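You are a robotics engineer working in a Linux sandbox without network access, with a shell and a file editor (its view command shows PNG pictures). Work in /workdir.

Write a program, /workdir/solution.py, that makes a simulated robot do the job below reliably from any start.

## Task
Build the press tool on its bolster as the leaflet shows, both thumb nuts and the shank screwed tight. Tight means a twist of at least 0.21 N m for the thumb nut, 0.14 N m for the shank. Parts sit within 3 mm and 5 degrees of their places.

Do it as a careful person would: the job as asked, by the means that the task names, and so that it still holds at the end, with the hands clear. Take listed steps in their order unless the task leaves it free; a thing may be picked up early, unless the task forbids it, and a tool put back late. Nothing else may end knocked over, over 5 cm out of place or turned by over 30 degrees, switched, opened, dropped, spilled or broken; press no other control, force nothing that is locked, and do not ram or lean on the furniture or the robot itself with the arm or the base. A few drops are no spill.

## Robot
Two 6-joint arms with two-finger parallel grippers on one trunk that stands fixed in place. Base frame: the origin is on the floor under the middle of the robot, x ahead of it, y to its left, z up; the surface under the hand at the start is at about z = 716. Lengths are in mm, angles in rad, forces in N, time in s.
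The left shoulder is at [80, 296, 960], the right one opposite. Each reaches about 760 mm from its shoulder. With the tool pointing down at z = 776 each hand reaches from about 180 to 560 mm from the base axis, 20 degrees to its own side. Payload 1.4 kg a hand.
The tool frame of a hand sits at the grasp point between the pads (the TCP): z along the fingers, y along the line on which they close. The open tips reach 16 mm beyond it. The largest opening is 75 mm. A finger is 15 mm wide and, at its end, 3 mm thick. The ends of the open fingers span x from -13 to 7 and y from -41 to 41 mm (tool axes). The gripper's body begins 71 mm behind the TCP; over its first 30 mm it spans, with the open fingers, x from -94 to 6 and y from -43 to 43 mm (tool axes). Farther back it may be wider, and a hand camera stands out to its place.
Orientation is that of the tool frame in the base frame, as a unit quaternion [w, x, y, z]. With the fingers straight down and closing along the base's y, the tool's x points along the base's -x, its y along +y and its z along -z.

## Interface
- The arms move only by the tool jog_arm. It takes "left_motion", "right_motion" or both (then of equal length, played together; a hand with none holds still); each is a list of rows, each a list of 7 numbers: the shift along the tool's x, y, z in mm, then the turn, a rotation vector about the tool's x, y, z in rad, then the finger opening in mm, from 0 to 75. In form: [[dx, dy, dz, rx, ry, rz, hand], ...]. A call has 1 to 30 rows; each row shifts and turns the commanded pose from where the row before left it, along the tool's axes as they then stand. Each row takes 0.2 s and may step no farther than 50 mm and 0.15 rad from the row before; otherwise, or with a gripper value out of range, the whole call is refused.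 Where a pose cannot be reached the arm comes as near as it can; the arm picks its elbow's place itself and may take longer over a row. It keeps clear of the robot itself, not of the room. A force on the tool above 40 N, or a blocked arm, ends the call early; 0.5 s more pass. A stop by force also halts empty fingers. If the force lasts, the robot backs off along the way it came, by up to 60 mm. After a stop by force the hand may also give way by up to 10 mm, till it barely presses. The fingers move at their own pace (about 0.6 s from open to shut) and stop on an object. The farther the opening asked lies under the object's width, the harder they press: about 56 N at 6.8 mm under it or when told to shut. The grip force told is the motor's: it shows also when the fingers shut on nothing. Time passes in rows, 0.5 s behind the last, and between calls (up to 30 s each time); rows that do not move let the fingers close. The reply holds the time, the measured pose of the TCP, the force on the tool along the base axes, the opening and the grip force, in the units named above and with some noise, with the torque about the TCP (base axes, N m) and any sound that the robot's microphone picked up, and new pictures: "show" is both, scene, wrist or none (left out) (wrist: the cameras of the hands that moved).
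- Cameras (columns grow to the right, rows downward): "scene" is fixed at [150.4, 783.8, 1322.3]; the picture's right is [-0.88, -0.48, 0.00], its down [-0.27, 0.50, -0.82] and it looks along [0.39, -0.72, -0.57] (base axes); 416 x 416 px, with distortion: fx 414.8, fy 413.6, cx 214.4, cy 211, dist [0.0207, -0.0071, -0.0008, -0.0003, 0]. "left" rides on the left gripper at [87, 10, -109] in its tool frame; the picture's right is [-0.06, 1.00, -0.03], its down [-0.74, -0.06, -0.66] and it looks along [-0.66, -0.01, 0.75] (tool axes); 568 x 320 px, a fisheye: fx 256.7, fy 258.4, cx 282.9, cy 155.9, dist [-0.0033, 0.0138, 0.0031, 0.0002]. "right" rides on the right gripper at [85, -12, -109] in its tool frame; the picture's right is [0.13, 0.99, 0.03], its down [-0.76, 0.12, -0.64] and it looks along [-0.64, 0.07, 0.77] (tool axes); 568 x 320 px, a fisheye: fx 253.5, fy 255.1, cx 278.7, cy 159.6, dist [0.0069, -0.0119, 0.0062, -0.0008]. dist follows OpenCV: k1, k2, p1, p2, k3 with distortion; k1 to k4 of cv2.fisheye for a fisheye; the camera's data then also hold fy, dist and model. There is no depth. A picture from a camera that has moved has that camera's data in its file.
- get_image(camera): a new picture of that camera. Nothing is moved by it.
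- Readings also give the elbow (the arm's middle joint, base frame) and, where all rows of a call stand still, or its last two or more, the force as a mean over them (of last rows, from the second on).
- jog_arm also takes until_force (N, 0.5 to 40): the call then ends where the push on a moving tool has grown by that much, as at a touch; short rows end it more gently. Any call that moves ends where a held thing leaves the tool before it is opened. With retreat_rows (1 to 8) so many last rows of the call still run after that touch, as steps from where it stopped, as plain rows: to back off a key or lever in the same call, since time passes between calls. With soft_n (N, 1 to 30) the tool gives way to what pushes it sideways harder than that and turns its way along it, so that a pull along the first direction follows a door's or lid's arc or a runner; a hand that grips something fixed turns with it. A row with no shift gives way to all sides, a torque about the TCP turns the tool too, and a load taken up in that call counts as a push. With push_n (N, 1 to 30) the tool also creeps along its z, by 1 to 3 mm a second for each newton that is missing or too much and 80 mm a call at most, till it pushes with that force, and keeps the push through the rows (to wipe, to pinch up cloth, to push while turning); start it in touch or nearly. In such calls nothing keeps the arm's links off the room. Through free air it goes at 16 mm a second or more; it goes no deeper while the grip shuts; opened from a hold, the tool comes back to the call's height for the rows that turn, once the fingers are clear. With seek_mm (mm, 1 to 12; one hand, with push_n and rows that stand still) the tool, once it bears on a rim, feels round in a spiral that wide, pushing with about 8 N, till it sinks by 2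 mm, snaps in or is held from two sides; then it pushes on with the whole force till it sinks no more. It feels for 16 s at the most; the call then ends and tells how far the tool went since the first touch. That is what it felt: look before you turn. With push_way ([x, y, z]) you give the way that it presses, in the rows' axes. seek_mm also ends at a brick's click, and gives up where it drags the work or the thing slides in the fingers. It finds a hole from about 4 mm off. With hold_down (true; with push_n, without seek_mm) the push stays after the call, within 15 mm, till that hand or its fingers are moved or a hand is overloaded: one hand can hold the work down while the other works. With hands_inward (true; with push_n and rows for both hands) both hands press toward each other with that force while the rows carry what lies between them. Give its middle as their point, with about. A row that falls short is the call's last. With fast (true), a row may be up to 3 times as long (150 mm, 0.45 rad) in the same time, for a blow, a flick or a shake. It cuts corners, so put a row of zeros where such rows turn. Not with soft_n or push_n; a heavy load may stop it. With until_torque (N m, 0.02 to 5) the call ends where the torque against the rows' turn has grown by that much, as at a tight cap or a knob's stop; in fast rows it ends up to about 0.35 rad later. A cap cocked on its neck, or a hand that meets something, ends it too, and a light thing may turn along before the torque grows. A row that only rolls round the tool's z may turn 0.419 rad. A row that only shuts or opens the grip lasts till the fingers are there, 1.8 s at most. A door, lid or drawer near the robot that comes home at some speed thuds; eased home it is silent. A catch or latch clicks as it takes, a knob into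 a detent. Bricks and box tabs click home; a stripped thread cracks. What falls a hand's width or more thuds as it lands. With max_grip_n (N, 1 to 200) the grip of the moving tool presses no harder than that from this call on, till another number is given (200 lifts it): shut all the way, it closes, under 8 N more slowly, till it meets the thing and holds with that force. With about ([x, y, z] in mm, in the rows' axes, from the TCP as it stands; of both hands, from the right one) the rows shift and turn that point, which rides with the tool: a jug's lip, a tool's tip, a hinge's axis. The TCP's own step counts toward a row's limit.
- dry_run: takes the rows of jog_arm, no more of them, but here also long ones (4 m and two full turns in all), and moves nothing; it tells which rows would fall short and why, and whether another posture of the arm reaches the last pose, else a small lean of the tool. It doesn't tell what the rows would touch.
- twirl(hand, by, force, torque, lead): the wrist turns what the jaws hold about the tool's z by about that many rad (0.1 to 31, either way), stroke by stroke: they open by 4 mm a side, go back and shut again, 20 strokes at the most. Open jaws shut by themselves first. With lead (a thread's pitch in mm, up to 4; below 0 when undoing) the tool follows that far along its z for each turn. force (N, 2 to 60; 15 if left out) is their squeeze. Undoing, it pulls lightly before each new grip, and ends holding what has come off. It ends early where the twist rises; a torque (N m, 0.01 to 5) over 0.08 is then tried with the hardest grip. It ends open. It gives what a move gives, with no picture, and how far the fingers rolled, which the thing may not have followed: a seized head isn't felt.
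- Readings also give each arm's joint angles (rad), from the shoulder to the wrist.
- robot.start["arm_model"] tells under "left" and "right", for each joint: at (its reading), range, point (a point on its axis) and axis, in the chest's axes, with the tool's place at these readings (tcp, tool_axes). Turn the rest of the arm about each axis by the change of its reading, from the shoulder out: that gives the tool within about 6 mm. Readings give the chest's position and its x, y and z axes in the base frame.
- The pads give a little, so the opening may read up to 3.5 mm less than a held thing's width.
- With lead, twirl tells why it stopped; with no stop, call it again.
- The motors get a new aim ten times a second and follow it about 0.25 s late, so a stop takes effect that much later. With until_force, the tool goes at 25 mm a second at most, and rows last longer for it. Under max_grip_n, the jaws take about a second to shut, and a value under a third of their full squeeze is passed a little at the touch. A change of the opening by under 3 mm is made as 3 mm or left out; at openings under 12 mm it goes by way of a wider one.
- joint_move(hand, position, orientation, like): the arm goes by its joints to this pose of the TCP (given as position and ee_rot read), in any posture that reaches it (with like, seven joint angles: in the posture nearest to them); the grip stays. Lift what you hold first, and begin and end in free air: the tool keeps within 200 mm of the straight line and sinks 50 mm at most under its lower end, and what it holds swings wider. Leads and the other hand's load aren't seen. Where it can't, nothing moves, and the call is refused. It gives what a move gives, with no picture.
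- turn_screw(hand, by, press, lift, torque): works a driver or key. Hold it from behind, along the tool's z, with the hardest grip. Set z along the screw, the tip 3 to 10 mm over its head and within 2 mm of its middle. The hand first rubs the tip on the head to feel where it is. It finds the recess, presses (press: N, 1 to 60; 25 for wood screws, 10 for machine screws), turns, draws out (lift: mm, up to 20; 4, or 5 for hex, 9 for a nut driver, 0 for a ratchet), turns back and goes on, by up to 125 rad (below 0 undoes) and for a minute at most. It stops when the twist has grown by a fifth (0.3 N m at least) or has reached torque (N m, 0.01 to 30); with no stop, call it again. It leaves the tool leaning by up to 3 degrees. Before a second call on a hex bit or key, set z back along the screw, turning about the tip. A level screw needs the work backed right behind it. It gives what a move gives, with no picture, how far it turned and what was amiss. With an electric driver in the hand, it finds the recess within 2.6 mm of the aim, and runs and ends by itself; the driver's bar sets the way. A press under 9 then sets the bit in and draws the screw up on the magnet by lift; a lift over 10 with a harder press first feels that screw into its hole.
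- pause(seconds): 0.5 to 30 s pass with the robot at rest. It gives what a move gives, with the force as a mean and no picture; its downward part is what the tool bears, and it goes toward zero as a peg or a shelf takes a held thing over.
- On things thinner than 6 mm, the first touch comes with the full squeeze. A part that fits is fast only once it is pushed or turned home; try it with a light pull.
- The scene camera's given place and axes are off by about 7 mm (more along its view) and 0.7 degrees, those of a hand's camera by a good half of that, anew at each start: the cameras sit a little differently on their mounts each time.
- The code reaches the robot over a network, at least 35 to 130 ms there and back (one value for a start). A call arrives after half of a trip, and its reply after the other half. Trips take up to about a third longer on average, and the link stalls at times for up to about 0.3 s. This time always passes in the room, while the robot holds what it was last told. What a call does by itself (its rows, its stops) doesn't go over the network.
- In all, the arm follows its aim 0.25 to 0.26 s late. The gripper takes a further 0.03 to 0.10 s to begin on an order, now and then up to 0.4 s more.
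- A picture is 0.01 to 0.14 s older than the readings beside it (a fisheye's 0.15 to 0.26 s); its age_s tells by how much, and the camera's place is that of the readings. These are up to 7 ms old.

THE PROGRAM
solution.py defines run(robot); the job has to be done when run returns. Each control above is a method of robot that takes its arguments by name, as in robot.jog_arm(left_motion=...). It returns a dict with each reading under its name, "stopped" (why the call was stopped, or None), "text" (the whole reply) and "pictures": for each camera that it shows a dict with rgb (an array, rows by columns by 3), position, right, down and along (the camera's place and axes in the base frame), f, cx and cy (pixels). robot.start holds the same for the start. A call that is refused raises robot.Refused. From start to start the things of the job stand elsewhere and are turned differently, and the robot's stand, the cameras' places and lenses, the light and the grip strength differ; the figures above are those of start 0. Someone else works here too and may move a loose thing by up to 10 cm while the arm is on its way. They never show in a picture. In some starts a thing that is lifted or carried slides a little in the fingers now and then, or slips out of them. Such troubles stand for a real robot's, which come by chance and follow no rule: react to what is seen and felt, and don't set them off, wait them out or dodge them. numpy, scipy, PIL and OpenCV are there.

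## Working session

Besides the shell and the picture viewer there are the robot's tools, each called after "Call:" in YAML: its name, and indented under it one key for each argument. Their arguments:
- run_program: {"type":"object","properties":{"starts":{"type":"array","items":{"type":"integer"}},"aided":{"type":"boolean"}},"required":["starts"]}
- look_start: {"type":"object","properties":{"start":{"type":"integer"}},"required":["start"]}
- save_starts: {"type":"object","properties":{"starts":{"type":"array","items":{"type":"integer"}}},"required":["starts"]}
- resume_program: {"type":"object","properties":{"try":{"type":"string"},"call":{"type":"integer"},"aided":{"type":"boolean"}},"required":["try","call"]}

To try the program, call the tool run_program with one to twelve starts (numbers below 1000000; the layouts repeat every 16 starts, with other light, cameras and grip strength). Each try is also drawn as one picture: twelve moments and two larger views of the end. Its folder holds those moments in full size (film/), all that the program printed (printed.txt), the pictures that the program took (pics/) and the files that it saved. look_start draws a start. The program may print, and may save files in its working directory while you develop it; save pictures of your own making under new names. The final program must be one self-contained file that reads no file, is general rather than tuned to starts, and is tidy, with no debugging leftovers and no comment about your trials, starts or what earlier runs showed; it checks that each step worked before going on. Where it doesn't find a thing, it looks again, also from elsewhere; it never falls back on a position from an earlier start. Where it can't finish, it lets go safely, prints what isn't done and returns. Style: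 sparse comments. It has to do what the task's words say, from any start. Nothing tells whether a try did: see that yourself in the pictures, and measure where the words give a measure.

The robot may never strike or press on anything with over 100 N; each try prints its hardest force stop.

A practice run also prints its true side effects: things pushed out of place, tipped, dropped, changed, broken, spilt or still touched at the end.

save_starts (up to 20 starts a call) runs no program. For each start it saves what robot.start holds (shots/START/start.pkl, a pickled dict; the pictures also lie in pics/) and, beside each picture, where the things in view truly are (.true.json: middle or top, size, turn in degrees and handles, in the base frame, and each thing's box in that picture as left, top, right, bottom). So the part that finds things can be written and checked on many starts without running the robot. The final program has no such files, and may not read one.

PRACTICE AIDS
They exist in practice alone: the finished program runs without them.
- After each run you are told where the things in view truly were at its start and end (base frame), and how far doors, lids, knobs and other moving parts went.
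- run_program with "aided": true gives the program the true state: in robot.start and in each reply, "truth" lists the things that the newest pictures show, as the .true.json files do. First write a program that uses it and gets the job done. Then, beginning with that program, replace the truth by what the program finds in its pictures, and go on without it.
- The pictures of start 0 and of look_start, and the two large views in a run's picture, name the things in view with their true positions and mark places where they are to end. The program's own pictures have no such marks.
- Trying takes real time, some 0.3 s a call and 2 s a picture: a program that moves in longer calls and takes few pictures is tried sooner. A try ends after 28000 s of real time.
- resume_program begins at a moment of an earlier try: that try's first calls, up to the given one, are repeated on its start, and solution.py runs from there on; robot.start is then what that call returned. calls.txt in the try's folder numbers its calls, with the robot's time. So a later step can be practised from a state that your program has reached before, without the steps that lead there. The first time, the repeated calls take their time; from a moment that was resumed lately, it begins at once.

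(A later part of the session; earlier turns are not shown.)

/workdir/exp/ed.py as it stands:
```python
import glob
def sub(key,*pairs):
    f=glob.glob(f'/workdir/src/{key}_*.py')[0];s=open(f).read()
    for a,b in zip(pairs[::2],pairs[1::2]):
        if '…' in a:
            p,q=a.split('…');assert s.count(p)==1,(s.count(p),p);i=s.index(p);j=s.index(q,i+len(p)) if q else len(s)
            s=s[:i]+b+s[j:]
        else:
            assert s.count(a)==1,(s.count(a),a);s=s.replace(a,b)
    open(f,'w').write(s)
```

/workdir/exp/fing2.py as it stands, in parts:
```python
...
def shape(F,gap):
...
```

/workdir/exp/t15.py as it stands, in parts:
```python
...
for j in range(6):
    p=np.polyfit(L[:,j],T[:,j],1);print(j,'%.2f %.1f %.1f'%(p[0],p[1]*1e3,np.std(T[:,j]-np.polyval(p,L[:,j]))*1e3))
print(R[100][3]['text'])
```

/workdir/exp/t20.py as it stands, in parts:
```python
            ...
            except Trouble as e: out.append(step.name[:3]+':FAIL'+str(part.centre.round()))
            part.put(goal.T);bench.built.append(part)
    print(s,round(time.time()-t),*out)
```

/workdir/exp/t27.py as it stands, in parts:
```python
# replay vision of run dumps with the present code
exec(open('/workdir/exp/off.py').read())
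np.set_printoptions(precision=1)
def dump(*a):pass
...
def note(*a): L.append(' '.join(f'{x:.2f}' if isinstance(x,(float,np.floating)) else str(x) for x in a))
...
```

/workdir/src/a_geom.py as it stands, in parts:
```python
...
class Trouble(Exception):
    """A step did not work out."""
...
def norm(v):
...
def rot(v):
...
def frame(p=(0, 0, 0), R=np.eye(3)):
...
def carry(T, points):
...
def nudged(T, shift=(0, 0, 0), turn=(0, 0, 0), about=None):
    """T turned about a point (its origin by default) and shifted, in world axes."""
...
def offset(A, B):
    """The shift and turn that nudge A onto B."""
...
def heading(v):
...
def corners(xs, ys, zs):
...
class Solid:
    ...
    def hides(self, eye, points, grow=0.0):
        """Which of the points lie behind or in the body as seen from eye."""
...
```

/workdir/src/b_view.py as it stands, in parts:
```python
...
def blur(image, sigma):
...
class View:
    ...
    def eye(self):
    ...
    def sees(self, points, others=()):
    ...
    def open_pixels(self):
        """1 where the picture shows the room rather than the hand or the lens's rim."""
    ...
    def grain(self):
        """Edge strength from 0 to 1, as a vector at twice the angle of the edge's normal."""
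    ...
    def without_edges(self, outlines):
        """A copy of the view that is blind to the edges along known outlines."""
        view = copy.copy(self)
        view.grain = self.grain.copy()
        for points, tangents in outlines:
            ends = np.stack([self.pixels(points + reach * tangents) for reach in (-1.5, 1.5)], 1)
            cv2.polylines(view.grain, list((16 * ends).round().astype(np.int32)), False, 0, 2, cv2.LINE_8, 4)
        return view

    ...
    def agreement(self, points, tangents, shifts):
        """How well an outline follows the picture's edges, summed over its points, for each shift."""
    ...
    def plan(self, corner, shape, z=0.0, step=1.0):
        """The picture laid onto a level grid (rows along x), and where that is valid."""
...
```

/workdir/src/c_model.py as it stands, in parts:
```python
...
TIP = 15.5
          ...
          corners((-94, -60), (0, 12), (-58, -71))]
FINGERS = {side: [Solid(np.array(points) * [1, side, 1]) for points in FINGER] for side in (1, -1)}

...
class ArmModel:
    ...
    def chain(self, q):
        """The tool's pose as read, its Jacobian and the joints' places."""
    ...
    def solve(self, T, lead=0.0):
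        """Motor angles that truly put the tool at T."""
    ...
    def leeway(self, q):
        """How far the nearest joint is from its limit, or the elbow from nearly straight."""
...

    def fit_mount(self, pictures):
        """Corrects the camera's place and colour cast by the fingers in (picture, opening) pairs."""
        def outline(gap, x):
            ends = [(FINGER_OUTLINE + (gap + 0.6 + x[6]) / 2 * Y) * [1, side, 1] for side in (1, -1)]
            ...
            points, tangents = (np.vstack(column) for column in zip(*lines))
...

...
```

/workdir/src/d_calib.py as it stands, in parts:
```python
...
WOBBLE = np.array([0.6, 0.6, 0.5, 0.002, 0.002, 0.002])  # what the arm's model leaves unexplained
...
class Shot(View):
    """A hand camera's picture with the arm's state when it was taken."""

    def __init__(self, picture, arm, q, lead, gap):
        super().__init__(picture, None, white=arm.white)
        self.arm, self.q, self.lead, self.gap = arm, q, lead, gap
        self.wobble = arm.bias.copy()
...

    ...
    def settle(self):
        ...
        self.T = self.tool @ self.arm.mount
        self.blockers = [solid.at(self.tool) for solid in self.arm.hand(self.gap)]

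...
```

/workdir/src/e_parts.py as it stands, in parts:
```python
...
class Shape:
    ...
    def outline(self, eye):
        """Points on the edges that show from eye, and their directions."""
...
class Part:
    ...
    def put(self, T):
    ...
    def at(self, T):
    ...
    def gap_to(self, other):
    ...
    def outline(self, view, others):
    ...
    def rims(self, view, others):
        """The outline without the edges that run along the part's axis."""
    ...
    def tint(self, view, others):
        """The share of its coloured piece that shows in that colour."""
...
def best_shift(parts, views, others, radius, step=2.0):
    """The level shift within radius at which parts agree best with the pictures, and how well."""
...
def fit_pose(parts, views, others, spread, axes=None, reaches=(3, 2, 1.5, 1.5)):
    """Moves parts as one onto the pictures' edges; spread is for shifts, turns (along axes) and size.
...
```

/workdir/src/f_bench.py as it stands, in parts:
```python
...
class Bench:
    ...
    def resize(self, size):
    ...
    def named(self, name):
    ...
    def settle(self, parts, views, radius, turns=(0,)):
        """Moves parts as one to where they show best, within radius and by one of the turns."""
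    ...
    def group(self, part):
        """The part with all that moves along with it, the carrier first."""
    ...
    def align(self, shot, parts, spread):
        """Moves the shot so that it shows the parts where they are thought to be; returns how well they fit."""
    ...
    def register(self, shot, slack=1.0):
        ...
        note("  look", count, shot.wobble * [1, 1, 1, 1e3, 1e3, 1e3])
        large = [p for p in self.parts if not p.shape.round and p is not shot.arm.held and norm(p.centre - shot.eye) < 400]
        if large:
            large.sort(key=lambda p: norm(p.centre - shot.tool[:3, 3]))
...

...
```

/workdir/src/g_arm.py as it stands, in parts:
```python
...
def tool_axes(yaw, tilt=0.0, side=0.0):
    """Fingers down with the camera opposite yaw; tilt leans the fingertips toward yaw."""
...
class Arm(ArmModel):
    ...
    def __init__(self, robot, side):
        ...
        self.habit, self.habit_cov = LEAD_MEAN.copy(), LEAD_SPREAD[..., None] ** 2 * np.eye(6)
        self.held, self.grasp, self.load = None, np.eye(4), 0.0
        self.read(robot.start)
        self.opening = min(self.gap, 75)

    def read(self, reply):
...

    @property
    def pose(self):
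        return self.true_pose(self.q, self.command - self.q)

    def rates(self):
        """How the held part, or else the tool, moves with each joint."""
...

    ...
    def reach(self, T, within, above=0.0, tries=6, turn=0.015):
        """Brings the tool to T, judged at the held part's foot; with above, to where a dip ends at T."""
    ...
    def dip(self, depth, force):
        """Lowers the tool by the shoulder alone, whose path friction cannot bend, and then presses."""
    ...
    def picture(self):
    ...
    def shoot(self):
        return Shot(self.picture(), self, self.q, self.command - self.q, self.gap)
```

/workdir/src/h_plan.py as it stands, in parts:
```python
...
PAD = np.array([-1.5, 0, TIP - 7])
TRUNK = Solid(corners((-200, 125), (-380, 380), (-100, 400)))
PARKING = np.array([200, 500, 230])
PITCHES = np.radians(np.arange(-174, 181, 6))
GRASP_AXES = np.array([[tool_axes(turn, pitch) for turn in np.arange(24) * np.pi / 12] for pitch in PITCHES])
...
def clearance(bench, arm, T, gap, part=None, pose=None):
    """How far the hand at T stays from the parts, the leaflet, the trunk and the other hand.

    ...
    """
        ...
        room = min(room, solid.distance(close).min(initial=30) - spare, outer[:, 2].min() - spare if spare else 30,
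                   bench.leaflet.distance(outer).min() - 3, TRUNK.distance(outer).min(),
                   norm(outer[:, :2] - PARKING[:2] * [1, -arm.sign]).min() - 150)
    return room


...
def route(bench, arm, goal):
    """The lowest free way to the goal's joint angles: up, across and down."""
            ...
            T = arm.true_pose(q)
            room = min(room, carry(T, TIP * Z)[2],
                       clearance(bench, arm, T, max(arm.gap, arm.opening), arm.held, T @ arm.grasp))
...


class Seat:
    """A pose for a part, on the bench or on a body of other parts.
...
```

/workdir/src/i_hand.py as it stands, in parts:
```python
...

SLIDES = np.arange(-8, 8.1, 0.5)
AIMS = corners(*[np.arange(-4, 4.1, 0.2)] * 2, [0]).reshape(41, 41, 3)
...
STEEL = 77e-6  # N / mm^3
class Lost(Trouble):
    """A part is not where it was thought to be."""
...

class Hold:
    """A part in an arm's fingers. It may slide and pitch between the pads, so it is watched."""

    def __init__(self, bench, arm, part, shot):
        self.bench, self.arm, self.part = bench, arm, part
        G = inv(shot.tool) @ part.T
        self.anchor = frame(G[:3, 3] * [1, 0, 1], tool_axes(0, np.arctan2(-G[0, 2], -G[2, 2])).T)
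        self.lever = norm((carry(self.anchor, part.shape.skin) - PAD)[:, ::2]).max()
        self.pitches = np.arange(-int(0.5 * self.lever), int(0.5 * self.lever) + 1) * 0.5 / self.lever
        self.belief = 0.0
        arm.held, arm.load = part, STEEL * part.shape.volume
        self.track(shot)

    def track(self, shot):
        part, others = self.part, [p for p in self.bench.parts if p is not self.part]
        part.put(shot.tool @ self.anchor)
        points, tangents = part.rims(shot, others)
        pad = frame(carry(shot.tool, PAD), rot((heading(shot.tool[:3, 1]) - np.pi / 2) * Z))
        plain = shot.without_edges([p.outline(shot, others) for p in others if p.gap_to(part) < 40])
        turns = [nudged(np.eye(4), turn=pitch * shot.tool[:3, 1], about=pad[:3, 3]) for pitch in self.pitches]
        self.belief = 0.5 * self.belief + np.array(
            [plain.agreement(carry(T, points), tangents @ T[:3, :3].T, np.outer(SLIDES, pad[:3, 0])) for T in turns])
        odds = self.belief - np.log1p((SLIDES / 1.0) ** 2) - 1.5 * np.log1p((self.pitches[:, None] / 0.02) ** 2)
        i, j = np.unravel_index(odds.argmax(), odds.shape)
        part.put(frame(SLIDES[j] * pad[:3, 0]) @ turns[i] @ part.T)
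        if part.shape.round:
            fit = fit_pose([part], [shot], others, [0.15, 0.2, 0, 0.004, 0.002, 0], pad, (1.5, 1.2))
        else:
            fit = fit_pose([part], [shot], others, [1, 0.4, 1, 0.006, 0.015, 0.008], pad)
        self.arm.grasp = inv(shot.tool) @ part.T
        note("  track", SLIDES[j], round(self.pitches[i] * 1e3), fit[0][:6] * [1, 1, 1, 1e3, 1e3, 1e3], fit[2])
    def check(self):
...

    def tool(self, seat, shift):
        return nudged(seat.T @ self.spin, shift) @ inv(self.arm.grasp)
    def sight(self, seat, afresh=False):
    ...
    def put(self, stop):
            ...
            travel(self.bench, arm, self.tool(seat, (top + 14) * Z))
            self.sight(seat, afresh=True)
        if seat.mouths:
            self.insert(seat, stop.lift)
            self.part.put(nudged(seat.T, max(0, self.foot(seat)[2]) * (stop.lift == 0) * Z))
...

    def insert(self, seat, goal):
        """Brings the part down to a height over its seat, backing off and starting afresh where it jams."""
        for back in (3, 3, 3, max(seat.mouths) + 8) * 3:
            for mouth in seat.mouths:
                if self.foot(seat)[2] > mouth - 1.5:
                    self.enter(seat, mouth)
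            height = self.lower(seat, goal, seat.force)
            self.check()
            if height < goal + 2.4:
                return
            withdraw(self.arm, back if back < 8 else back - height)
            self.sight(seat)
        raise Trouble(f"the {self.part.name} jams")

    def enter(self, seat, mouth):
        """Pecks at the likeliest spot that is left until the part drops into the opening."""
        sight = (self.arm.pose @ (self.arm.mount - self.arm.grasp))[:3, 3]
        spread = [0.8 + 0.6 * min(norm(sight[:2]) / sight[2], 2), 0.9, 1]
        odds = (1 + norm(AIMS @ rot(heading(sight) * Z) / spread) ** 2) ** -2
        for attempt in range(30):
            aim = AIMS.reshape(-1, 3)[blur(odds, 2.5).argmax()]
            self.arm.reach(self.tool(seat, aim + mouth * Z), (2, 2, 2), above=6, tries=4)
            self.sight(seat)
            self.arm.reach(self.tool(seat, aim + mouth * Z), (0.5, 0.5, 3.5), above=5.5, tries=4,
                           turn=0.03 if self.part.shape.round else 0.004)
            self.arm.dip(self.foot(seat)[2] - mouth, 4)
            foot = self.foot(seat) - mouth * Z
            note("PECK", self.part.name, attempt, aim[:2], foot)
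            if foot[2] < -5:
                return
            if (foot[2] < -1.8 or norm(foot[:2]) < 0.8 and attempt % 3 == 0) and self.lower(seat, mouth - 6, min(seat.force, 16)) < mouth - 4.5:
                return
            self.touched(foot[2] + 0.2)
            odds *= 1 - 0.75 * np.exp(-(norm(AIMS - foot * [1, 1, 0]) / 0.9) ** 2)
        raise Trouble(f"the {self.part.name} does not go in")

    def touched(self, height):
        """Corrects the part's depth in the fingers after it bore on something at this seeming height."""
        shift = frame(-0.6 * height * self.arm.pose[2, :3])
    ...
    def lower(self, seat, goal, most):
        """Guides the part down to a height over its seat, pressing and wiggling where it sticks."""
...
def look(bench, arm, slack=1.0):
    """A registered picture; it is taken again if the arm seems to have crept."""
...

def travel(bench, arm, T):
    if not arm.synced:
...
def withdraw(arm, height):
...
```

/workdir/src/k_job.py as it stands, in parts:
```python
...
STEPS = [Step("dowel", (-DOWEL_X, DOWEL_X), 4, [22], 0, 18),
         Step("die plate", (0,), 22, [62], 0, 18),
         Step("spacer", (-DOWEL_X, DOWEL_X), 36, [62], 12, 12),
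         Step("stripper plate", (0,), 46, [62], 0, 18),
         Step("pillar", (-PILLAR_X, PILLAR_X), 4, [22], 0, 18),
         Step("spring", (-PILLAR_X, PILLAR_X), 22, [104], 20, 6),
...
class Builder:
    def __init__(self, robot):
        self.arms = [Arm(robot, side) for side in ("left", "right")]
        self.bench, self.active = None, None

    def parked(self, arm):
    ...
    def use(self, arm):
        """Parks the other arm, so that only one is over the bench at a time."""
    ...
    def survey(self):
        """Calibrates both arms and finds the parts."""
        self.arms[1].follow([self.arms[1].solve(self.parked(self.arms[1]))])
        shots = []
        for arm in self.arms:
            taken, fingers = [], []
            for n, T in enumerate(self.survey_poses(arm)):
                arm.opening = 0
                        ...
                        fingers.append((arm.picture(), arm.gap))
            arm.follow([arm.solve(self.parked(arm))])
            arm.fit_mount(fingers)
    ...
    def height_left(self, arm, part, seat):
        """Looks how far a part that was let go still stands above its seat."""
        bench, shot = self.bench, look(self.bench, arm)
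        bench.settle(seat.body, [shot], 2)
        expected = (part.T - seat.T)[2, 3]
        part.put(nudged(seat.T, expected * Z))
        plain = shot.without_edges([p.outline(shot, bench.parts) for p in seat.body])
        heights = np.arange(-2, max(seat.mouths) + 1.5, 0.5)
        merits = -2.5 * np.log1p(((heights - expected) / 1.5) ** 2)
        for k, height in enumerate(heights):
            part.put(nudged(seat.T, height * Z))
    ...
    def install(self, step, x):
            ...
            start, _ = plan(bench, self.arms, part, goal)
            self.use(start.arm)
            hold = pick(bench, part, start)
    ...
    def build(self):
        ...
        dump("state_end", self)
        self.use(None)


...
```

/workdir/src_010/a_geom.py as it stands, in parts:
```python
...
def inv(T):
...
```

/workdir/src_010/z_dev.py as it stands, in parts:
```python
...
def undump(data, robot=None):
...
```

View /workdir/runs/020_start9/film.png

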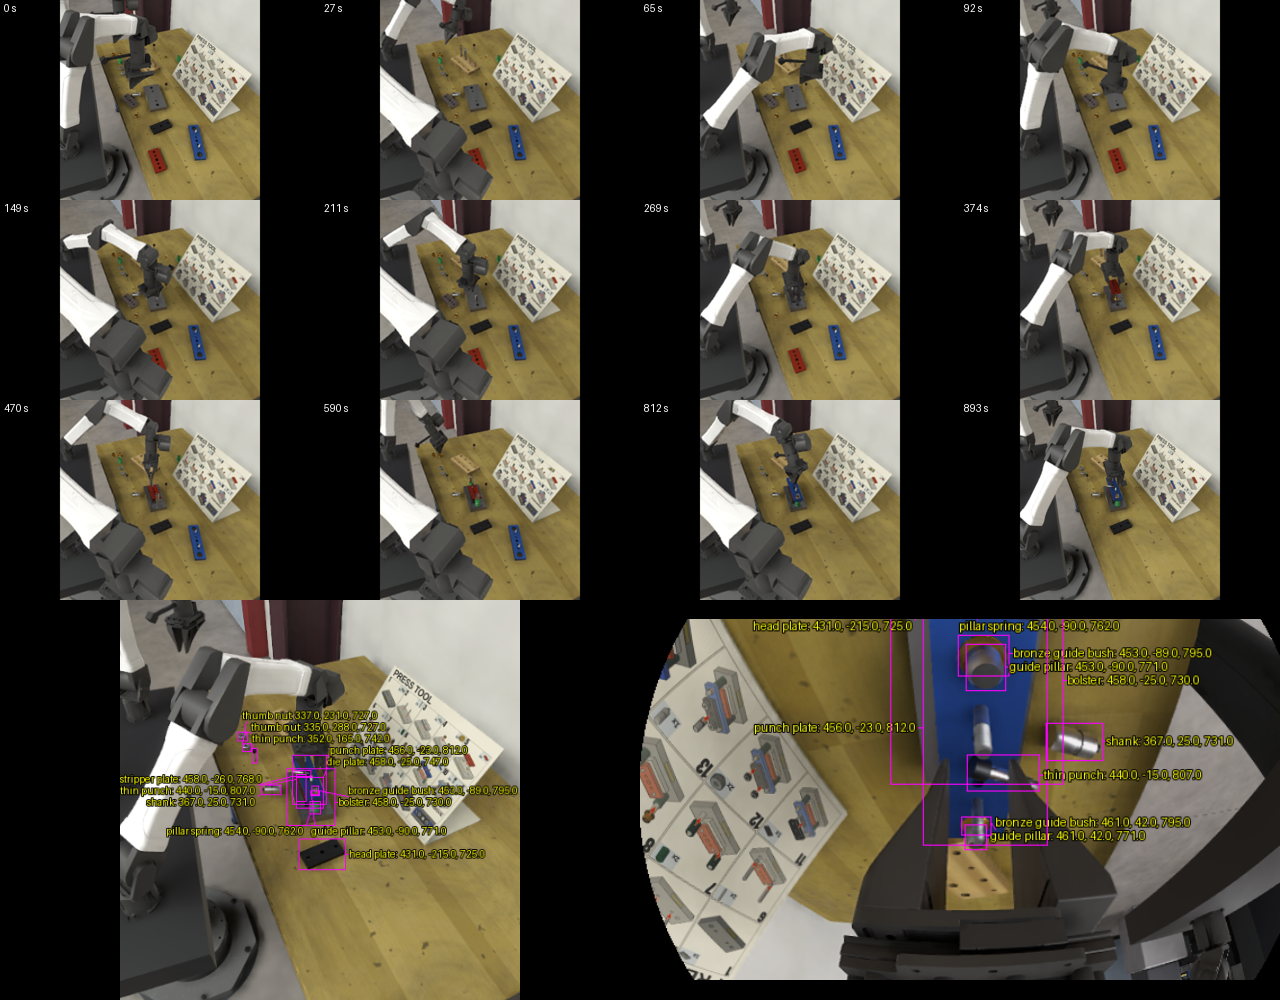

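```bash
cd /workdir && ./sm 020 9 11 | cut -c1-330; ./lg 020_start9 | grep -E "SURVEY"; tail -c 1500 runs/020_start9/printed.txt
```

```text
== 9
86 dowel g-1.10 z0] P[0 -0.9 -4] S -0.00 0.00 m8.19/-1.24 e0.56
117 dowel g-1.10 z0.2] P[-0.5 -0.3 -2.8] S -0.00 0.00 m5.09/0.43 e0.51
151 die g-0.05 z0.7] P[-0.8 -0.1 -5.4] S -0.00 -0.50 m70.79/15.28 e0.47
175 spacer g-1.44 z-1.1] P[-1 0.4 -8.3] S 0.00 -0.50 m21.29/10.26 e0.47 194 !! coarse 0.00 [0 0 0]
200 spacer g-1.44 z0] 201 !! coarse 0.00 [0 0 0] P[-0.3 0 -8.4] S -0.00 -0.50 m17.75/-3.34 e0.39
225 stripper g-0.35 z-0.6] P[-1 -0.3 -12] S -0.00 0.00 m137.89/88.52 e0.75
252 pillar g-0.72 z-0.2] P[-0.3 -1.5 -8] S 0.06 0.50 m9.61/7.12 e0.39
280 pillar g-0.72 z-0.3] P[0.3 -0.6 -7.8] S -0.00 0.50 m13.41/5.62 e0.41 299 !! coarse 0.00 [0 0 0]
306 spring g-0.68 z0.1] 307 !! coarse 0.00 [0 0 0] P[-2.4 2.6 -14.2] S -0.00 -1.50 m14.11/13.00 e0.38
332 spring g-0.68 z-0.7] P[-1.8 1.3 -9.8] S -0.00 0.00 m14.31/10.17 e0.52
361 bush g-1.01 z-0.1] P[-4.2 3.6 -12.5] S 0.00 -1.00 m33.05/21.27 e0.40
388 bush g-1.31 z0.3] P[-3.2 3.5 -10.7] S -0.00 0.00 m36.27/34.27 e0.44
414 punch g-0.05 z-0.7] P[-3 -1.8 -11.5] P[1.5 1.2 -0.1] P[0.1 -0.6 -2.4] P[0 0 -2.5] S 1.58 2.00 m134.99/100.47 e0.68 460 !! coarse 0.56 [0 -4 0] 460 !! again [3.2 1.4 -7 -5 7.3 -0.3] 462 !! coarse 0.58 [0 -4 0] 462 !! again [2.9 0.5 -6.9 -3.9 5.9 -1.3]
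468 thin g-1.58 z-0.9] 469 !! coarse 0.41 [0 -4 0] P[-0.1 -0.8 0.9] P[0.2 -0.1 -0.3] P[-0.3 0.1 -0.7] P[0.4 0 0.4] P[-1.4 0.5 -3.3] S -0.00 3.50 m3.47/2.75 e0.11
529 thin g-13.38 z-0.3]
== 11
86 dowel g-1.11 z1] P[-0.5 -1 -2.2] S -0.00 0.50 m6.10/-2.37 e0.54
119 dowel g-1.11 z-0.7] P[-0.5 -0.8 -4.1] S -0.00 0.00 m7.14/-0.92 e0.53
147 die g0.04 z0.6] P[-0.1 0.2 -7.2] S 0.67 0.50 m101.70/50.23 e0.62
179 spacer g-1.40 z-0.3] P[-1.1 1.3 -13.6] S -0.00 0.50 m23.60/16.75 e0.55
203 spacer g-1.40 z-0.1] P[-0.6 -0.5 -12.5] S 0.00 0.50 m22.95/13.28 e0.49
227 stripper g-0.26 z-0.7] P[-0.8 -0.6 -9.4] S 0.43 -0.50 m143.16/102.28 e0.75
260 pillar g-0.65 z-0.5] P[0.5 -0.8 -7.1] S -0.00 0.00 m8.48/2.46 e0.54
286 pillar g-0.75 z3.4] P[0.1 -0.1 -13] S -0.00 0.00 m12.19/4.97 e0.57
315 spring g-0.75 z-0.3] P[1.4 0.9 -6.7] S 0.00 -0.50 m18.71/16.69 e0.51
341 spring g-0.55 z-0.1] P[0.6 1.3 -12.1] S 2.25 2.50 m21.64/17.46 e0.52
371 bush g-1.19 z0.5] P[0.2 0.3 -10.5] S 0.79 0.50 m34.22/25.33 e0.40
398 bush g-1.09 z-0.3] P[-2.2 2.1 -11] S 0.00 0.50 m44.14/39.60 e0.55
430 punch g-0.06 z0.2] P[-2 -1.4 -8.3] P[-0.3 -0.9 -4]
[75 95] SURVEY 0.97 []
EXC <run_path>.Lost: the thin punch is not where it was
```

```bash
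cd /workdir/exp && cat > e.py <<'EOF'
from ed import sub
sub('c', '''FINGERS = {side''', '''HAND_BALLS = np.array([[-44, 0, -166], [-60, 0, -95], [-20, 0, -70], [0, 0, -25], [60, 0, -120]])
FINGERS = {side''',
'''    def fit_mount(''', '''    def balls(self, q):
        """Centres of balls, 100 mm across, that cover the arm and its hand."""
        T, _, pivots = self.chain(q)
        return np.vstack([*np.linspace(pivots[1:5], pivots[2:6], 6), carry(T, HAND_BALLS)])

    def fit_mount(''')
sub('d', 'def __init__(self, picture, arm, q, lead, gap):', 'def __init__(self, picture, arm, q, lead, gap, other_hand=()):',
'self.arm, self.q, self.lead, self.gap = arm, q, lead, gap', 'self.arm, self.q, self.lead, self.gap, self.other_hand = arm, q, lead, gap, list(other_hand)',
'for solid in self.arm.hand(self.gap)]', 'for solid in self.arm.hand(self.gap)] + self.other_hand')
sub('b', 'view.grain = self.grain.copy()', 'view.grain = self.grain * self.open_pixels[..., None]',
'blind to the edges along known outlines', 'blind to the hands and to the edges along known outlines')
sub('f', '''        large = [p for p in self.parts if not p.shape.round and p is not shot.arm.held and norm(p.centre - shot.eye) < 400]
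''', '''        large = [p for p in self.parts if not p.shape.round and p not in (shot.arm.held, shot.arm.partner.held)
                 and norm(p.centre - shot.eye) < 400 and shot.sees(p.skin).mean() > 0.15]
''')
sub('g', '''        self.held, self.grasp, self.load = None, np.eye(4), 0.0
''', '''        self.held, self.grasp, self.load = None, np.eye(4), 0.0
        self.partner, self.parking = None, frame([200, 500 * self.sign, 230], tool_axes(0.9 * self.sign))
''',
'''        return Shot(self.picture(), self, self.q, self.command - self.q, self.gap)
''', '''        other, T = self.partner, self.partner.pose
        other_hand = [solid.at(T) for solid in other.hand(other.gap) + other.camera if not other.parked]
        return Shot(self.picture(), self, self.q, self.command - self.q, self.gap, other_hand)
''',
'''    def rates(self):''', '''    @property
    def parked(self):
        return norm(offset(self.pose, self.parking)[:3]) < 60

    def rates(self):''')
sub('h', 'PARKING = np.array([200, 500, 230])\n', '',
'stays from the parts, the leaflet, the trunk and the other hand.', 'stays from the parts, the leaflet and the trunk.',
'''TRUNK.distance(outer).min(),
                   norm(outer[:, :2] - PARKING[:2] * [1, -arm.sign]).min() - 150)
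    return room
''', '''TRUNK.distance(outer).min())
    return room


def apart(arm, q, other_q):
    """How far the two arms are from each other at these joint angles."""
    return norm(arm.balls(q)[:, None] - arm.partner.balls(other_q)).min() - 100
''',
'room = min(room, carry(T, TIP * Z)[2],', 'room = min(room, carry(T, TIP * Z)[2], apart(arm, q, arm.partner.q) - 10,',
'class Seat:', '''def lookout(bench, arm, part, work):
    """A tool pose from which an arm sees, from the side, the part that the other holds; work lists that one's postures."""
    worker, hand, foot = arm.partner, arm.partner.pose, part.T[:3, 3]
    solids = [s.at(hand) for s in worker.hand(worker.gap) + worker.camera]
    solids += [s for p in bench.parts if p is not part and norm(p.centre - foot) < 300 for s in p.solids]
    marks = np.vstack([part.skin[part.shape.skin[:, 2] < 15] - down * Z for down in (0, 12)])
    costs, poses = [], []
    for turn, slope in itertools.product(np.linspace(-1.2, 1.2, 17), (0.35, 0.5, 0.7)):
        bearing = heading(foot - arm.base) + turn
        way = rot(bearing * Z) @ rot(slope * Y) @ X
        hidden = np.any([solid.hides(foot - 220 * way, marks) for solid in solids], 0).mean()
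        for distance, aside, tilt in itertools.product((170, 210, 260, 330), (-0.7, -0.5, 0.5, 0.7), (0.8, 1.05)):
            R = tool_axes(bearing + aside, tilt - slope)
            poses.append(frame(foot - distance * way - R @ arm.mount[:3, 3], R))
            costs.append(distance / 100 + 4 * hidden - 2.5 * abs(way @ hand[:3, 1]) + abs(aside) + 0.3 * abs(turn))
    postures = arm.postures(np.array(poses))
    for k in np.argsort(costs):
        if (arm.leeway(postures[k]) > 0.12 and min(apart(arm, postures[k], q) for q in work) > 35
                and poses[k][2, 3] > 45 and clearance(bench, arm, poses[k], 0) > 20):
            note("  lookout", costs[k], min(costs), poses[k][:3, 3], (poses[k] @ arm.mount)[:3, 3] - foot)
            return poses[k]


class Seat:''')
sub('i', 'SLIDES = np.arange(-8, 8.1, 0.5)', 'SLIPS = corners(np.arange(-8, 8.1), [0], np.arange(-7, 7.1))',
'class Hold:…    def check(self):', '''class Hold:
    """A part in an arm's fingers. It may slide and pitch between the pads, so both cameras watch it."""

    def __init__(self, bench, arm, part, shot):
        self.bench, self.arm, self.part = bench, arm, part
        arm.held, arm.grasp, arm.load = part, inv(shot.tool) @ part.T, STEEL * part.shape.volume
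        self.track([shot])

    def track(self, shots):
        part, others = self.part, [p for p in self.bench.parts if p is not self.part]
        tool, G = shots[0].tool, self.arm.grasp
        part.put(tool @ frame(G[:3, 3] * [1, 0, 1], tool_axes(0, np.arctan2(-G[0, 2], -G[2, 2])).T))
        pad, shifts = tool @ frame(PAD), SLIPS @ tool[:3, :3].T
        lever = norm(carry(inv(pad), part.skin)[:, ::2]).max()
        pitches = np.arange(-int(0.4 * lever), int(0.4 * lever) + 1) / lever
        turns = [nudged(np.eye(4), turn=pitch * tool[:3, 1], about=pad[:3, 3]) for pitch in pitches]
        depth = 1.0 if shots[1:] else 0.01
        odds = -np.log1p(norm(SLIPS / [1, 1, depth ** 3]) ** 2) - 1.5 * np.log1p((pitches[:, None] / 0.02) ** 2)
        for shot, lines in zip(shots, (part.rims, part.outline)):
            points, tangents = lines(shot, others)
            plain = shot.without_edges([p.outline(shot, self.bench.parts) for p in others if p.gap_to(part) < 40])
            odds += [plain.agreement(carry(T, points), tangents @ T[:3, :3].T, shifts) for T in turns]
        i, j = np.unravel_index(odds.argmax(), odds.shape)
        part.put(frame(shifts[j]) @ turns[i] @ part.T)
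        spread = [0.2 + 0.5 * depth, 0.3, 0.7 * depth, 0.004, (0.1 + 0.6 * depth) / lever, 0.008 * (not part.shape.round)]
        fit = fit_pose([part], shots, others, spread, pad, (2, 1.5, 1.2))
        self.arm.grasp = inv(tool) @ part.T
        note("  track", SLIPS[j, ::2], round(pitches[i] * 1e3), fit[0][:6] * [1, 1, 1, 1e3, 1e3, 1e3], fit[2])

''',
'''    def tool(self, seat, shift):''', '''    def height(self, seat):
        """How far the part's highest end is above its seat."""
        ends = np.outer([-1, 1], np.max(self.part.shape.bores[:, 0], initial=0) * X)
        return carry(inv(seat.T) @ self.arm.pose @ self.arm.grasp, ends)[:, 2].max()

    def tool(self, seat, shift):''',
'''    def sight(self, seat, afresh=False):…    def put(''', '''    def sight(self, seat):
        self.check()
        shots = watch(self.bench, self.arm, seat.body)
        self.track(shots)
        note("  SIGHT", self.foot(seat), offset(seat.T @ self.spin, self.arm.pose @ self.arm.grasp)[3:] * 1e3)
        dump("sight", (shots, self.bench.parts, self.part, seat))

''',
'''            self.sight(seat, afresh=True)
        if seat.mouths:
''', '''            look(self.bench, arm)
        if seat.mouths:
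            post = lookout(self.bench, arm.partner, self.part, [arm.q, arm.postures(self.tool(seat, 0 * Z))])
            if post is not None:
                arm.partner.opening = 0
                travel(self.bench, arm.partner, post)
                look(self.bench, arm.partner)
''',
'''    def insert(self, seat, goal):…    def lower(self, seat, goal, most):''', '''    def insert(self, seat, goal):
        """Brings the part down to a height over its seat, backing off and starting afresh where it jams."""
        self.sight(seat)
        for force, back in [(6, 0), (12, 0), (18, 3), (18, 3), (18, max(seat.mouths) + 8)] * 3:
            for mouth in seat.mouths:
                if self.height(seat) > mouth - 1.5:
                    self.enter(seat, mouth)
            height = self.lower(seat, goal, min(force, seat.force))
            if height > goal + 1.2:
                self.sight(seat)
            if self.height(seat) < goal + (1.2 if force < seat.force else 2.4):
                return
            if back:
                withdraw(self.arm, back if back < 8 else back - height)
        raise Trouble(f"the {self.part.name} jams")

    def enter(self, seat, mouth):
        """Pecks at the likeliest spot that is left until the part drops into the opening."""
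        odds = (1 + norm(AIMS / 0.8) ** 2) ** -2
        for attempt in range(20):
            aim = AIMS.reshape(-1, 3)[blur(odds, 2.5).argmax()]
            self.arm.reach(self.tool(seat, aim + mouth * Z), (2, 2, 2), above=6, tries=4)
            self.sight(seat)
            self.arm.reach(self.tool(seat, aim + mouth * Z), (0.5, 0.5, 3.5), above=5.5, tries=4,
                           turn=0.03 if self.part.shape.round else 0.004)
            self.arm.dip(self.foot(seat)[2] - mouth, 2.5)
            foot = self.foot(seat) - mouth * Z
            self.sight(seat)
            if -2 < self.height(seat) - mouth < -0.5:
                self.lower(seat, mouth - 4, 4)
                self.sight(seat)
            note("PECK", self.part.name, attempt, aim[:2], foot, self.foot(seat)[:2], self.height(seat) - mouth)
            if self.height(seat) < mouth - 2:
                return
            odds *= 1 - 0.6 * np.exp(-(norm(AIMS - foot * [1, 1, 0]) / 0.9) ** 2)
        raise Trouble(f"the {self.part.name} does not go in")

''',
'def travel(bench, arm, T):', '''def watch(bench, arm, body):
    """Pictures of a body of parts, lined up with it, from an arm and from the other unless that is parked."""
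    shots = []
    for viewer in [arm] + [arm.partner] * (not arm.partner.parked):
        shot = look(bench, viewer, 1.5)
        share = bench.align(shot, body, 1.5 * WOBBLE)
        if share < 0.45 and viewer is arm and bench.settle(bench.group(body[0]), [shot], 16) < 0.4:
            raise Lost(body[0])
        shots += [shot] * bool(share > 0.45 or viewer is arm)
    return shots


def travel(bench, arm, T):''')
sub('k', '''        self.bench, self.active = None, None
…    def survey_poses''', '''        self.arms[0].partner, self.arms[1].partner = self.arms[::-1]
        self.bench = None

    def park(self, arm):
        if not arm.parked:
            travel(self.bench, arm, arm.parking)

''', 'self.parked(self.arms[1])', 'self.arms[1].parking', 'arm.solve(self.parked(arm))', 'arm.solve(arm.parking)',
'''        bench, shot = self.bench, look(self.bench, arm)…    def install(''', '''        bench, expected = self.bench, (part.T - seat.T)[2, 3]
        shots = watch(bench, arm, seat.body)
        plains = [shot.without_edges([p.outline(shot, bench.parts) for p in seat.body]) for shot in shots]
        heights = np.arange(-2, max(seat.mouths) + 1.5, 0.5)
        merits = -2.5 * np.log1p(((heights - expected) / 1.5) ** 2)
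        for (k, height), view in itertools.product(enumerate(heights), plains):
            part.put(nudged(seat.T, height * Z))
            merits[k] += view.agreement(*part.rims(view, bench.parts), np.zeros((1, 3)))[0]
            merits[k] += 15 * part.tint(view, bench.parts) * (part.colour not in ("grey", "gold"))
        height = heights[merits.argmax()]
        part.put(nudged(seat.T, height * Z))
        fit = fit_pose([part], shots, bench.parts, [0.2, 0.2, 0.5, 0.002, 0.002, 0.002], reaches=(2, 1.5, 1.2))
        note("SEEN", part.name, expected, height, max(merits), max(merits[abs(heights - height) > 2.5]), best_shift([part], plains, bench.parts, 0.5, 0.5)[0], offset(seat.T, part.T)[:3], fit[2])
        dump("seen", (shots, bench.parts, part, seat))
        return height

''',
'self.use(start.arm)', 'self.park(start.arm.partner)',
'''                part.put(goal.T)
''', '''                part.put(part.T if step.level > 60 else goal.T)
''',
'''        self.use(None)
''', '''        for arm in self.arms:
            self.park(arm)
''')
EOF
python e.py && cd .. && cat > exp/res.py <<'EOF'
def experiment(robot):
    job=undump(STATE,robot)
    job.arms[0].partner, job.arms[1].partner = job.arms[::-1]
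    job.bench.resize(job.bench.size)
    for p in job.bench.parts:
        p.shape=job.bench.shapes[p.name];p.put(p.T)
    for arm in job.arms:
        arm.read(robot.start)
        arm.parking=frame([200, 500 * arm.sign, 230], tool_axes(0.9 * arm.sign))
    job.build()
EOF
cat exp/t20.py; ls runs/020_start{3,5,7,10,11}/*state* | awk -F/ '{printf "%s/%s ", substr($2,10), $3}' | sed 's/_state//g; s/.pkl//g'
```

```text
from off import *
import off,types
np.set_printoptions(precision=1)
L=[];off.note=lambda *a:L.append(a)
def fake(s):
    arms,shots,marks,truth=load_survey(s);b=pickle.load(open(f'cache/b{s}.pkl','rb'))
    for a in arms: a.__class__=Arm;a.sign=1 if a.side=='left' else -1;a.held=None;a.grasp=np.eye(4)
    return arms,b
if __name__=='__main__':
  for s in map(int,sys.argv[1:]):
    arms,bench=fake(s);size=bench.size;bench.built=bench.named('bolster');out=[];t=time.time()
    T=frame([400,100,50],tool_axes(.5,.3,.2))
    if s==0: print([(a.postures(T)-a.solve(T))*1e3 for a in arms])
    for step in STEPS:
        for x in step.places:
            goal=Seat(frame(np.array([x,0,step.level])*size),list(bench.built),[(m-step.level)*size for m in step.mouths],step.slack,step.force)
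            c=[p for p in bench.named(step.name) if p not in bench.built]
            if not c: continue
            part=min(c,key=lambda p:norm(p.T[:3,3]-goal.T[:3,3]))
            try:
                a,b=plan(bench,arms,part,goal);u=L[-1][2];out.append(step.name[:3]+':'+'>'.join('LR'[e[1]]+str(e[2]) for e in u[::2])+f'({L[-1][1]-2:.1f})'+'^'*(b.lift>0))
            except Trouble as e: out.append(step.name[:3]+':FAIL'+str(part.centre.round()))
            part.put(goal.T);bench.built.append(part)
    print(s,round(time.time()-t),*out)
10/0075_dowel 10/0110_dowel 10/0176_die_plate 10/0207_spacer 10/0236_spacer 10/0264_stripper_plate 10/0288_pillar 10/0336_pillar 10/0369_spring 10/0397_spring 10/0430_bush 10/0462_bush 11/0075_dowel 11/0109_dowel 11/0137_die_plate 11/0165_spacer 11/0196_spacer 11/0217_stripper_plate 11/0248_pillar 11/0275_pillar 11/0303_spring 11/0331_spring 11/0361_bush 11/0389_bush 11/0419_punch_plate 3/0075_dowel 3/0116_dowel 3/0146_die_plate 5/0075_dowel 5/0105_dowel 5/0138_die_plate 5/0170_spacer 5/0195_spacer 5/0219_stripper_plate 7/0075_dowel 7/0111_dowel 7/0139_die_plate 7/0169_spacer 7/0192_spacer 7/0213_stripper_plate 7/0243_pillar 7/0273_pillar 
```

```bash
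cd /workdir/exp && export OMP_NUM_THREADS=1 && cat > t21.py <<'EOF'
exec(open('/workdir/exp/off.py').read())
np.set_printoptions(precision=0)
L=[]
def note(*a): L.append(a)
def load(f):
    job=undump(open(f,'rb').read())
    job.arms[0].partner, job.arms[1].partner = job.arms[::-1]
    for arm in job.arms: arm.parking=frame([200, 500 * arm.sign, 230], tool_axes(0.9 * arm.sign))
    return job
def setq(a,T): a.q=a.solve(T);a.command=a.q.copy()
if __name__=='__main__':
  for f in sys.argv[1:]:
    job=load(f);bench=job.bench;size=bench.size;print(f)
    for step in STEPS:
        for x in step.places:
            goal=Seat(frame(np.array([x,0,step.level])*size),list(bench.built),[(m-step.level)*size for m in step.mouths],step.slack,step.force)
            part=min([p for p in bench.named(step.name) if p not in bench.built],key=lambda p:norm(p.T[:3,3]-goal.T[:3,3]))
            for a in job.arms: setq(a,a.parking)
            while True:
                a,b=plan(bench,job.arms,part,goal);part.put(b.seat.T)
                if b.seat is goal:break
            arm=b.arm;up=frame((max(goal.mouths)+14)*Z);part.put(up@goal.T);setq(arm,part.T@b.tool);arm.gap=part.shape.width
            t=time.time();T=lookout(bench,arm.partner,part,[arm.q,arm.postures(goal.T@b.tool)]);l=L[-1]
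            if T is not None:
                try: route(bench,arm.partner,arm.partner.solve(T))
                except Trouble as e: print(e)
            if x==step.places[-1]: print(step.name[:6],arm.side[0],'%.1f %.1f'%l[1:3] if T is not None else None,l[3:],np.array(L[-1][1:3]).round() if T is not None else '','%.1f'%(time.time()-t))
            part.put(goal.T);bench.built.append(part)
EOF
python t21.py ../runs/020_start{9,10}/0075_state_dowel.pkl | sed 's/array//g' | ../sq
```

```text
../runs/020_start9/0075_state_dowel.pkl
dowel l 2.0 0.3 (([560., -156., 118]), ([93., -296., 113])) [0 27] 0.4
die pl r 2.0 0.8 (([346., 100., 137]), ([-225., 95., 89])) [0 21] 0.4
spacer l 2.0 1.1 (([383., -111., 133]), ([-190., -153., 89])) [0 25] 0.3
stripp r 2.1 0.7 (([298., 10., 137]), ([-187., 157., 89])) [190 24] 0.9
there is no free way
pillar l 1.0 0.1 (([327., 99., 77]), ([-190., -52., 72])) [190 -7] 0.7
spring l 2.0 0.2 (([286., -17., 174]), ([-158., -186., 89])) [0 26] 0.4
bush l 1.9 0.8 (([299., 48., 174]), ([-223., -99., 89])) [190 14] 0.8
punch r 2.1 0.5 (([273., 5., 177]), ([-187., 157., 89])) [190 17] 1.1
there is no free way
thin p l 1.1 0.1 (([320., 41., 137]), ([-185., -67., 72])) [190 -1] 0.7
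thick l 0.8 -0.1 (([374., -144., 154]), ([-199., -142., 89])) [0 24] 0.3
head p r 2.3 0.8 (([273., 5., 191]), ([-187., 157., 89])) [0 19] 0.6
../runs/020_start10/0075_state_dowel.pkl
dowel l 1.2 0.1 (([319., 19., 92]), ([-242., -34., 89])) [150 19] 0.8
die pl r 2.6 1.0 (([312., -36., 138]), ([-184., 161., 89])) [40 19] 0.7
spacer r 2.8 1.6 (([297., -57., 138]), ([-226., 92., 89])) [190 22] 0.9
stripp r 2.6 0.9 (([312., -36., 138]), ([-184., 161., 89])) [40 19] 0.8
there is no free way
pillar l 1.0 0.1 (([332., 63., 75]), ([-193., -38., 72])) [190 -3] 0.8
spring l 0.8 0.0 (([314., -17., 155]), ([-138., -141., 72])) [0 27] 0.3
bush l 1.6 0.7 (([390., -136., 141]), ([-171., -175., 89])) [0 27] 0.3
punch r 2.8 0.7 (([309., -61., 179]), ([-206., 132., 89])) [110 25] 1.2
thin p r 1.3 0.2 (([325., 29., 160]), ([-244., -11., 89])) [0 17] 0.3
thick l 0.7 -0.0 (([350., -120., 135]), ([-87., -177., 72])) [0 27] 0.3
head p r 2.7 1.0 (([312., -36., 193]), ([-184., 161., 89])) [110 25] 0.9
```

```bash
cd /workdir/exp && export OMP_NUM_THREADS=1 && cat > e.py <<'EOF'
from ed import sub
sub('c', '''HAND_BALLS = np.array([[-44, 0, -166], [-60, 0, -95], [-20, 0, -70], [0, 0, -25], [60, 0, -120]])
''', '''HAND_BALLS = np.array([[-44, 0, -150], [-60, 0, -95], [-20, 0, -70], [-5, 0, -15], [30, 0, -120], [85, 0, -120]])
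BALL_RADII = np.array([45] * 24 + [45, 50, 45, 28, 25, 28])
''', 'Centres of balls, 100 mm across, that', 'Centres of balls that')
sub('h', 'return norm(arm.balls(q)[:, None] - arm.partner.balls(other_q)).min() - 100',
 'return (norm(arm.balls(q)[:, None] - arm.partner.balls(other_q)) - BALL_RADII - BALL_RADII[:, None]).min()',
 '2.5 * abs(way @ hand[:3, 1])', '2.5 * min(abs(way @ hand[:3, 1]), 0.75)',
 '(170, 210, 260, 330)', '(175, 200, 230, 270, 330)',
'''                and poses[k][2, 3] > 45 and clearance(bench, arm, poses[k], 0) > 20):
''', '''                and poses[k][2, 3] > 45 and clearance(bench, arm, poses[k], 0) > 20
                and min(apart(arm, q, worker.q) for q in np.linspace(arm.q, postures[k], 8)) > 30):
''')
EOF
python e.py; python t21.py ../runs/020_start{9,10,7}/0075_state_dowel.pkl | sed 's/array//g' | ../sq
```

```text
../runs/020_start9/0075_state_dowel.pkl
dowel l 1.8 0.6 (([543., -135., 67]), ([39., -251., 93])) [0 27] 0.5
die pl r 2.2 1.3 (([341., 79., 140]), ([-234., 98., 93])) [0 22] 0.5
spacer l 2.2 1.5 (([389., -111., 123]), ([-187., -109., 79])) [0 24] 0.3
stripp r 2.2 1.2 (([341., 79., 140]), ([-234., 98., 93])) [0 22] 0.5
pillar l 2.4 0.5 (([285., -18., 176]), ([-252., 8., 213])) [0 26] 0.7
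spring l 1.6 0.5 (([347., -65., 177]), ([-232., -103., 93])) [0 24] 0.4
bush l 2.2 1.0 (([325., -73., 177]), ([-245., -67., 93])) [0 25] 0.5
punch r 2.0 1.0 (([341., 79., 181]), ([-234., 98., 93])) [0 22] 0.7
thin p l 1.7 0.5 (([332., -130., 158]), ([-238., -87., 93])) [0 24] 0.6
thick l 1.2 0.4 (([297., -47., 144]), ([-155., -150., 79])) [0 25] 0.5
head p r 2.2 1.2 (([291., 16., 194]), ([-194., 163., 93])) [0 22] 0.6
../runs/020_start10/0075_state_dowel.pkl
dowel l 1.7 0.5 (([325., -127., 96]), ([-251., -35., 93])) [0 26] 0.6
die pl r 2.6 1.5 (([582., 29., 128]), ([43., 212., 79])) [0 21] 0.7
spacer r 2.7 1.8 (([579., 50., 128]), ([67., 205., 79])) [0 21] 0.4
stripp r 2.5 1.4 (([582., 29., 128]), ([43., 212., 79])) [0 21] 0.7
pillar l 2.3 0.5 (([285., -110., 114]), ([-272., -98., 158])) [0 22] 0.9
spring l 1.0 0.5 (([323., -30., 151]), ([-110., -152., 69])) [0 27] 0.3
bush l 1.5 0.9 (([390., -99., 161]), ([-190., -103., 79])) [0 21] 0.3
punch r 2.4 1.2 (([337., 36., 182]), ([-252., 30., 93])) [0 18] 0.7
thin p r 1.6 0.5 (([561., 25., 149]), ([71., 204., 79])) [0 21] 0.5
thick l 1.0 0.4 (([355., -112., 132]), ([-83., -168., 69])) [0 24] 0.4
head p r 2.6 1.4 (([337., 36., 196]), ([-252., 30., 93])) [0 18] 0.6
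../runs/020_start7/0075_state_dowel.pkl
dowel l 1.7 0.7 (([527., -130., 98]), ([72., -243., 93])) [0 27] 0.5
die pl r 2.1 1.3 (([342., 56., 129]), ([-207., 63., 79])) [0 22] 0.6
spacer l 3.2 2.0 (([324., -156., 137]), ([-41., -250., 93])) [0 27] 0.5
stripp r 2.3 1.3 (([328., 62., 143]), ([-229., 109., 93])) [0 21] 0.6
pillar l 4.2 0.6 (([306., -146., 145]), ([-246., -153., 158])) [0 23] 0.7
spring l 1.5 0.5 (([279., -26., 179]), ([-193., -165., 93])) [0 25] 0.4
bush l 2.4 1.2 (([491., -142., 179]), ([-28., -252., 93])) [0 27] 0.4
punch r 2.1 1.1 (([328., 62., 184]), ([-229., 109., 93])) [0 23] 0.7
thin p l 1.4 0.4 (([320., -126., 159]), ([-240., -81., 93])) [0 24] 0.5
thick r 1.5 0.5 (([312., 44., 164]), ([-243., 74., 93])) [0 19] 0.4
head p r 2.2 1.2 (([328., 62., 198]), ([-229., 109., 93])) [0 23] 0.6
```

```bash
cd /workdir && python build.py exp/res.py runs/020_start9/0380_state_bush.pkl
```

```text
1862 lines 507732 bytes
```

Call:
resume_program:
  try: "020_start9"
  call: 380

```text
start 9: the program ran to its end; ended at 982 s after 243 calls; force stops 0; side effects: none; picture: runs/021_start9/film.png
truly, at the start (base frame, mm): guide pillar middle [488.0, 359.0, 771.0], turned -70.0 degrees; long dowel middle [524.0, 264.0, 751.0], turned -87.0 degrees; brass spacer middle [651.0, 324.0, 724.0], turned 97.0 degrees; pillar spring middle [342.0, 354.0, 740.0], turned 147.0 degrees; bronze guide bush middle [359.0, 435.0, 731.0], turned -35.0 degrees; guide pillar middle [506.0, 312.0, 771.0], turned 85.0 degrees; long dowel middle [541.0, 217.0, 751.0], turned -65.0 degrees; brass spacer middle [335.0, -114.0, 724.0], turned -9.0 degrees; pillar spring middle [719.0, 256.0, 740.0], turned 58.0 degrees; bronze guide bush middle [313.0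, 451.0, 731.0], turned 50.0 degrees; die plate middle [326.0, -9.0, 726.0], turned -67.0 degrees; stripper plate middle [360.0, -368.0, 724.0], turned 91.0 degrees; punch plate middle [555.0, -341.0, 742.0], turned -105.0 degrees; thin punch middle [352.0, 165.0, 742.0], turned -26.0 degrees; thick punch middle [604.0, 438.0, 742.0], turned 134.0 degrees; thin punch middle [543.0, 23.0, 742.0], turned 144.0 degrees
truly, at the end (base frame, mm): guide pillar middle [462.0, 42.0, 771.0], turned -24.0 degrees; long dowel middle [460.0, 12.0, 751.0], turned -141.0 degrees; brass spacer middle [460.0, 12.0, 759.0], turned 35.0 degrees; pillar spring middle [462.0, 42.0, 762.0], turned 37.0 degrees; bronze guide bush middle [454.0, -90.0, 795.0], turned -86.0 degrees; guide pillar middle [454.0, -90.0, 771.0], turned -116.0 degrees; long dowel middle [456.0, -62.0, 751.0], turned -105.0 degrees; brass spacer middle [457.0, -62.0, 759.0], turned -89.0 degrees; pillar spring middle [454.0, -91.0, 762.0], turned -22.0 degrees; bronze guide bush middle [462.0, 43.0, 795.0], turned 91.0 degrees; die plate middle [458.0, -25.0, 747.0], turned -93.0 degrees; stripper plate middle [458.0, -26.0, 768.0], turned -92.0 degrees; punch plate middle [457.0, -23.0, 812.0], turned 87.0 degrees; thin punch middle [352.0, 165.0, 742.0], turned -26.0 degrees; thick punch middle [604.0, 438.0, 742.0], turned 134.0 degrees; thin punch middle [456.0, -42.0, 796.0], turned 84.0 degrees
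EXC <run_path>.Trouble: the thin punch is not in its place
```

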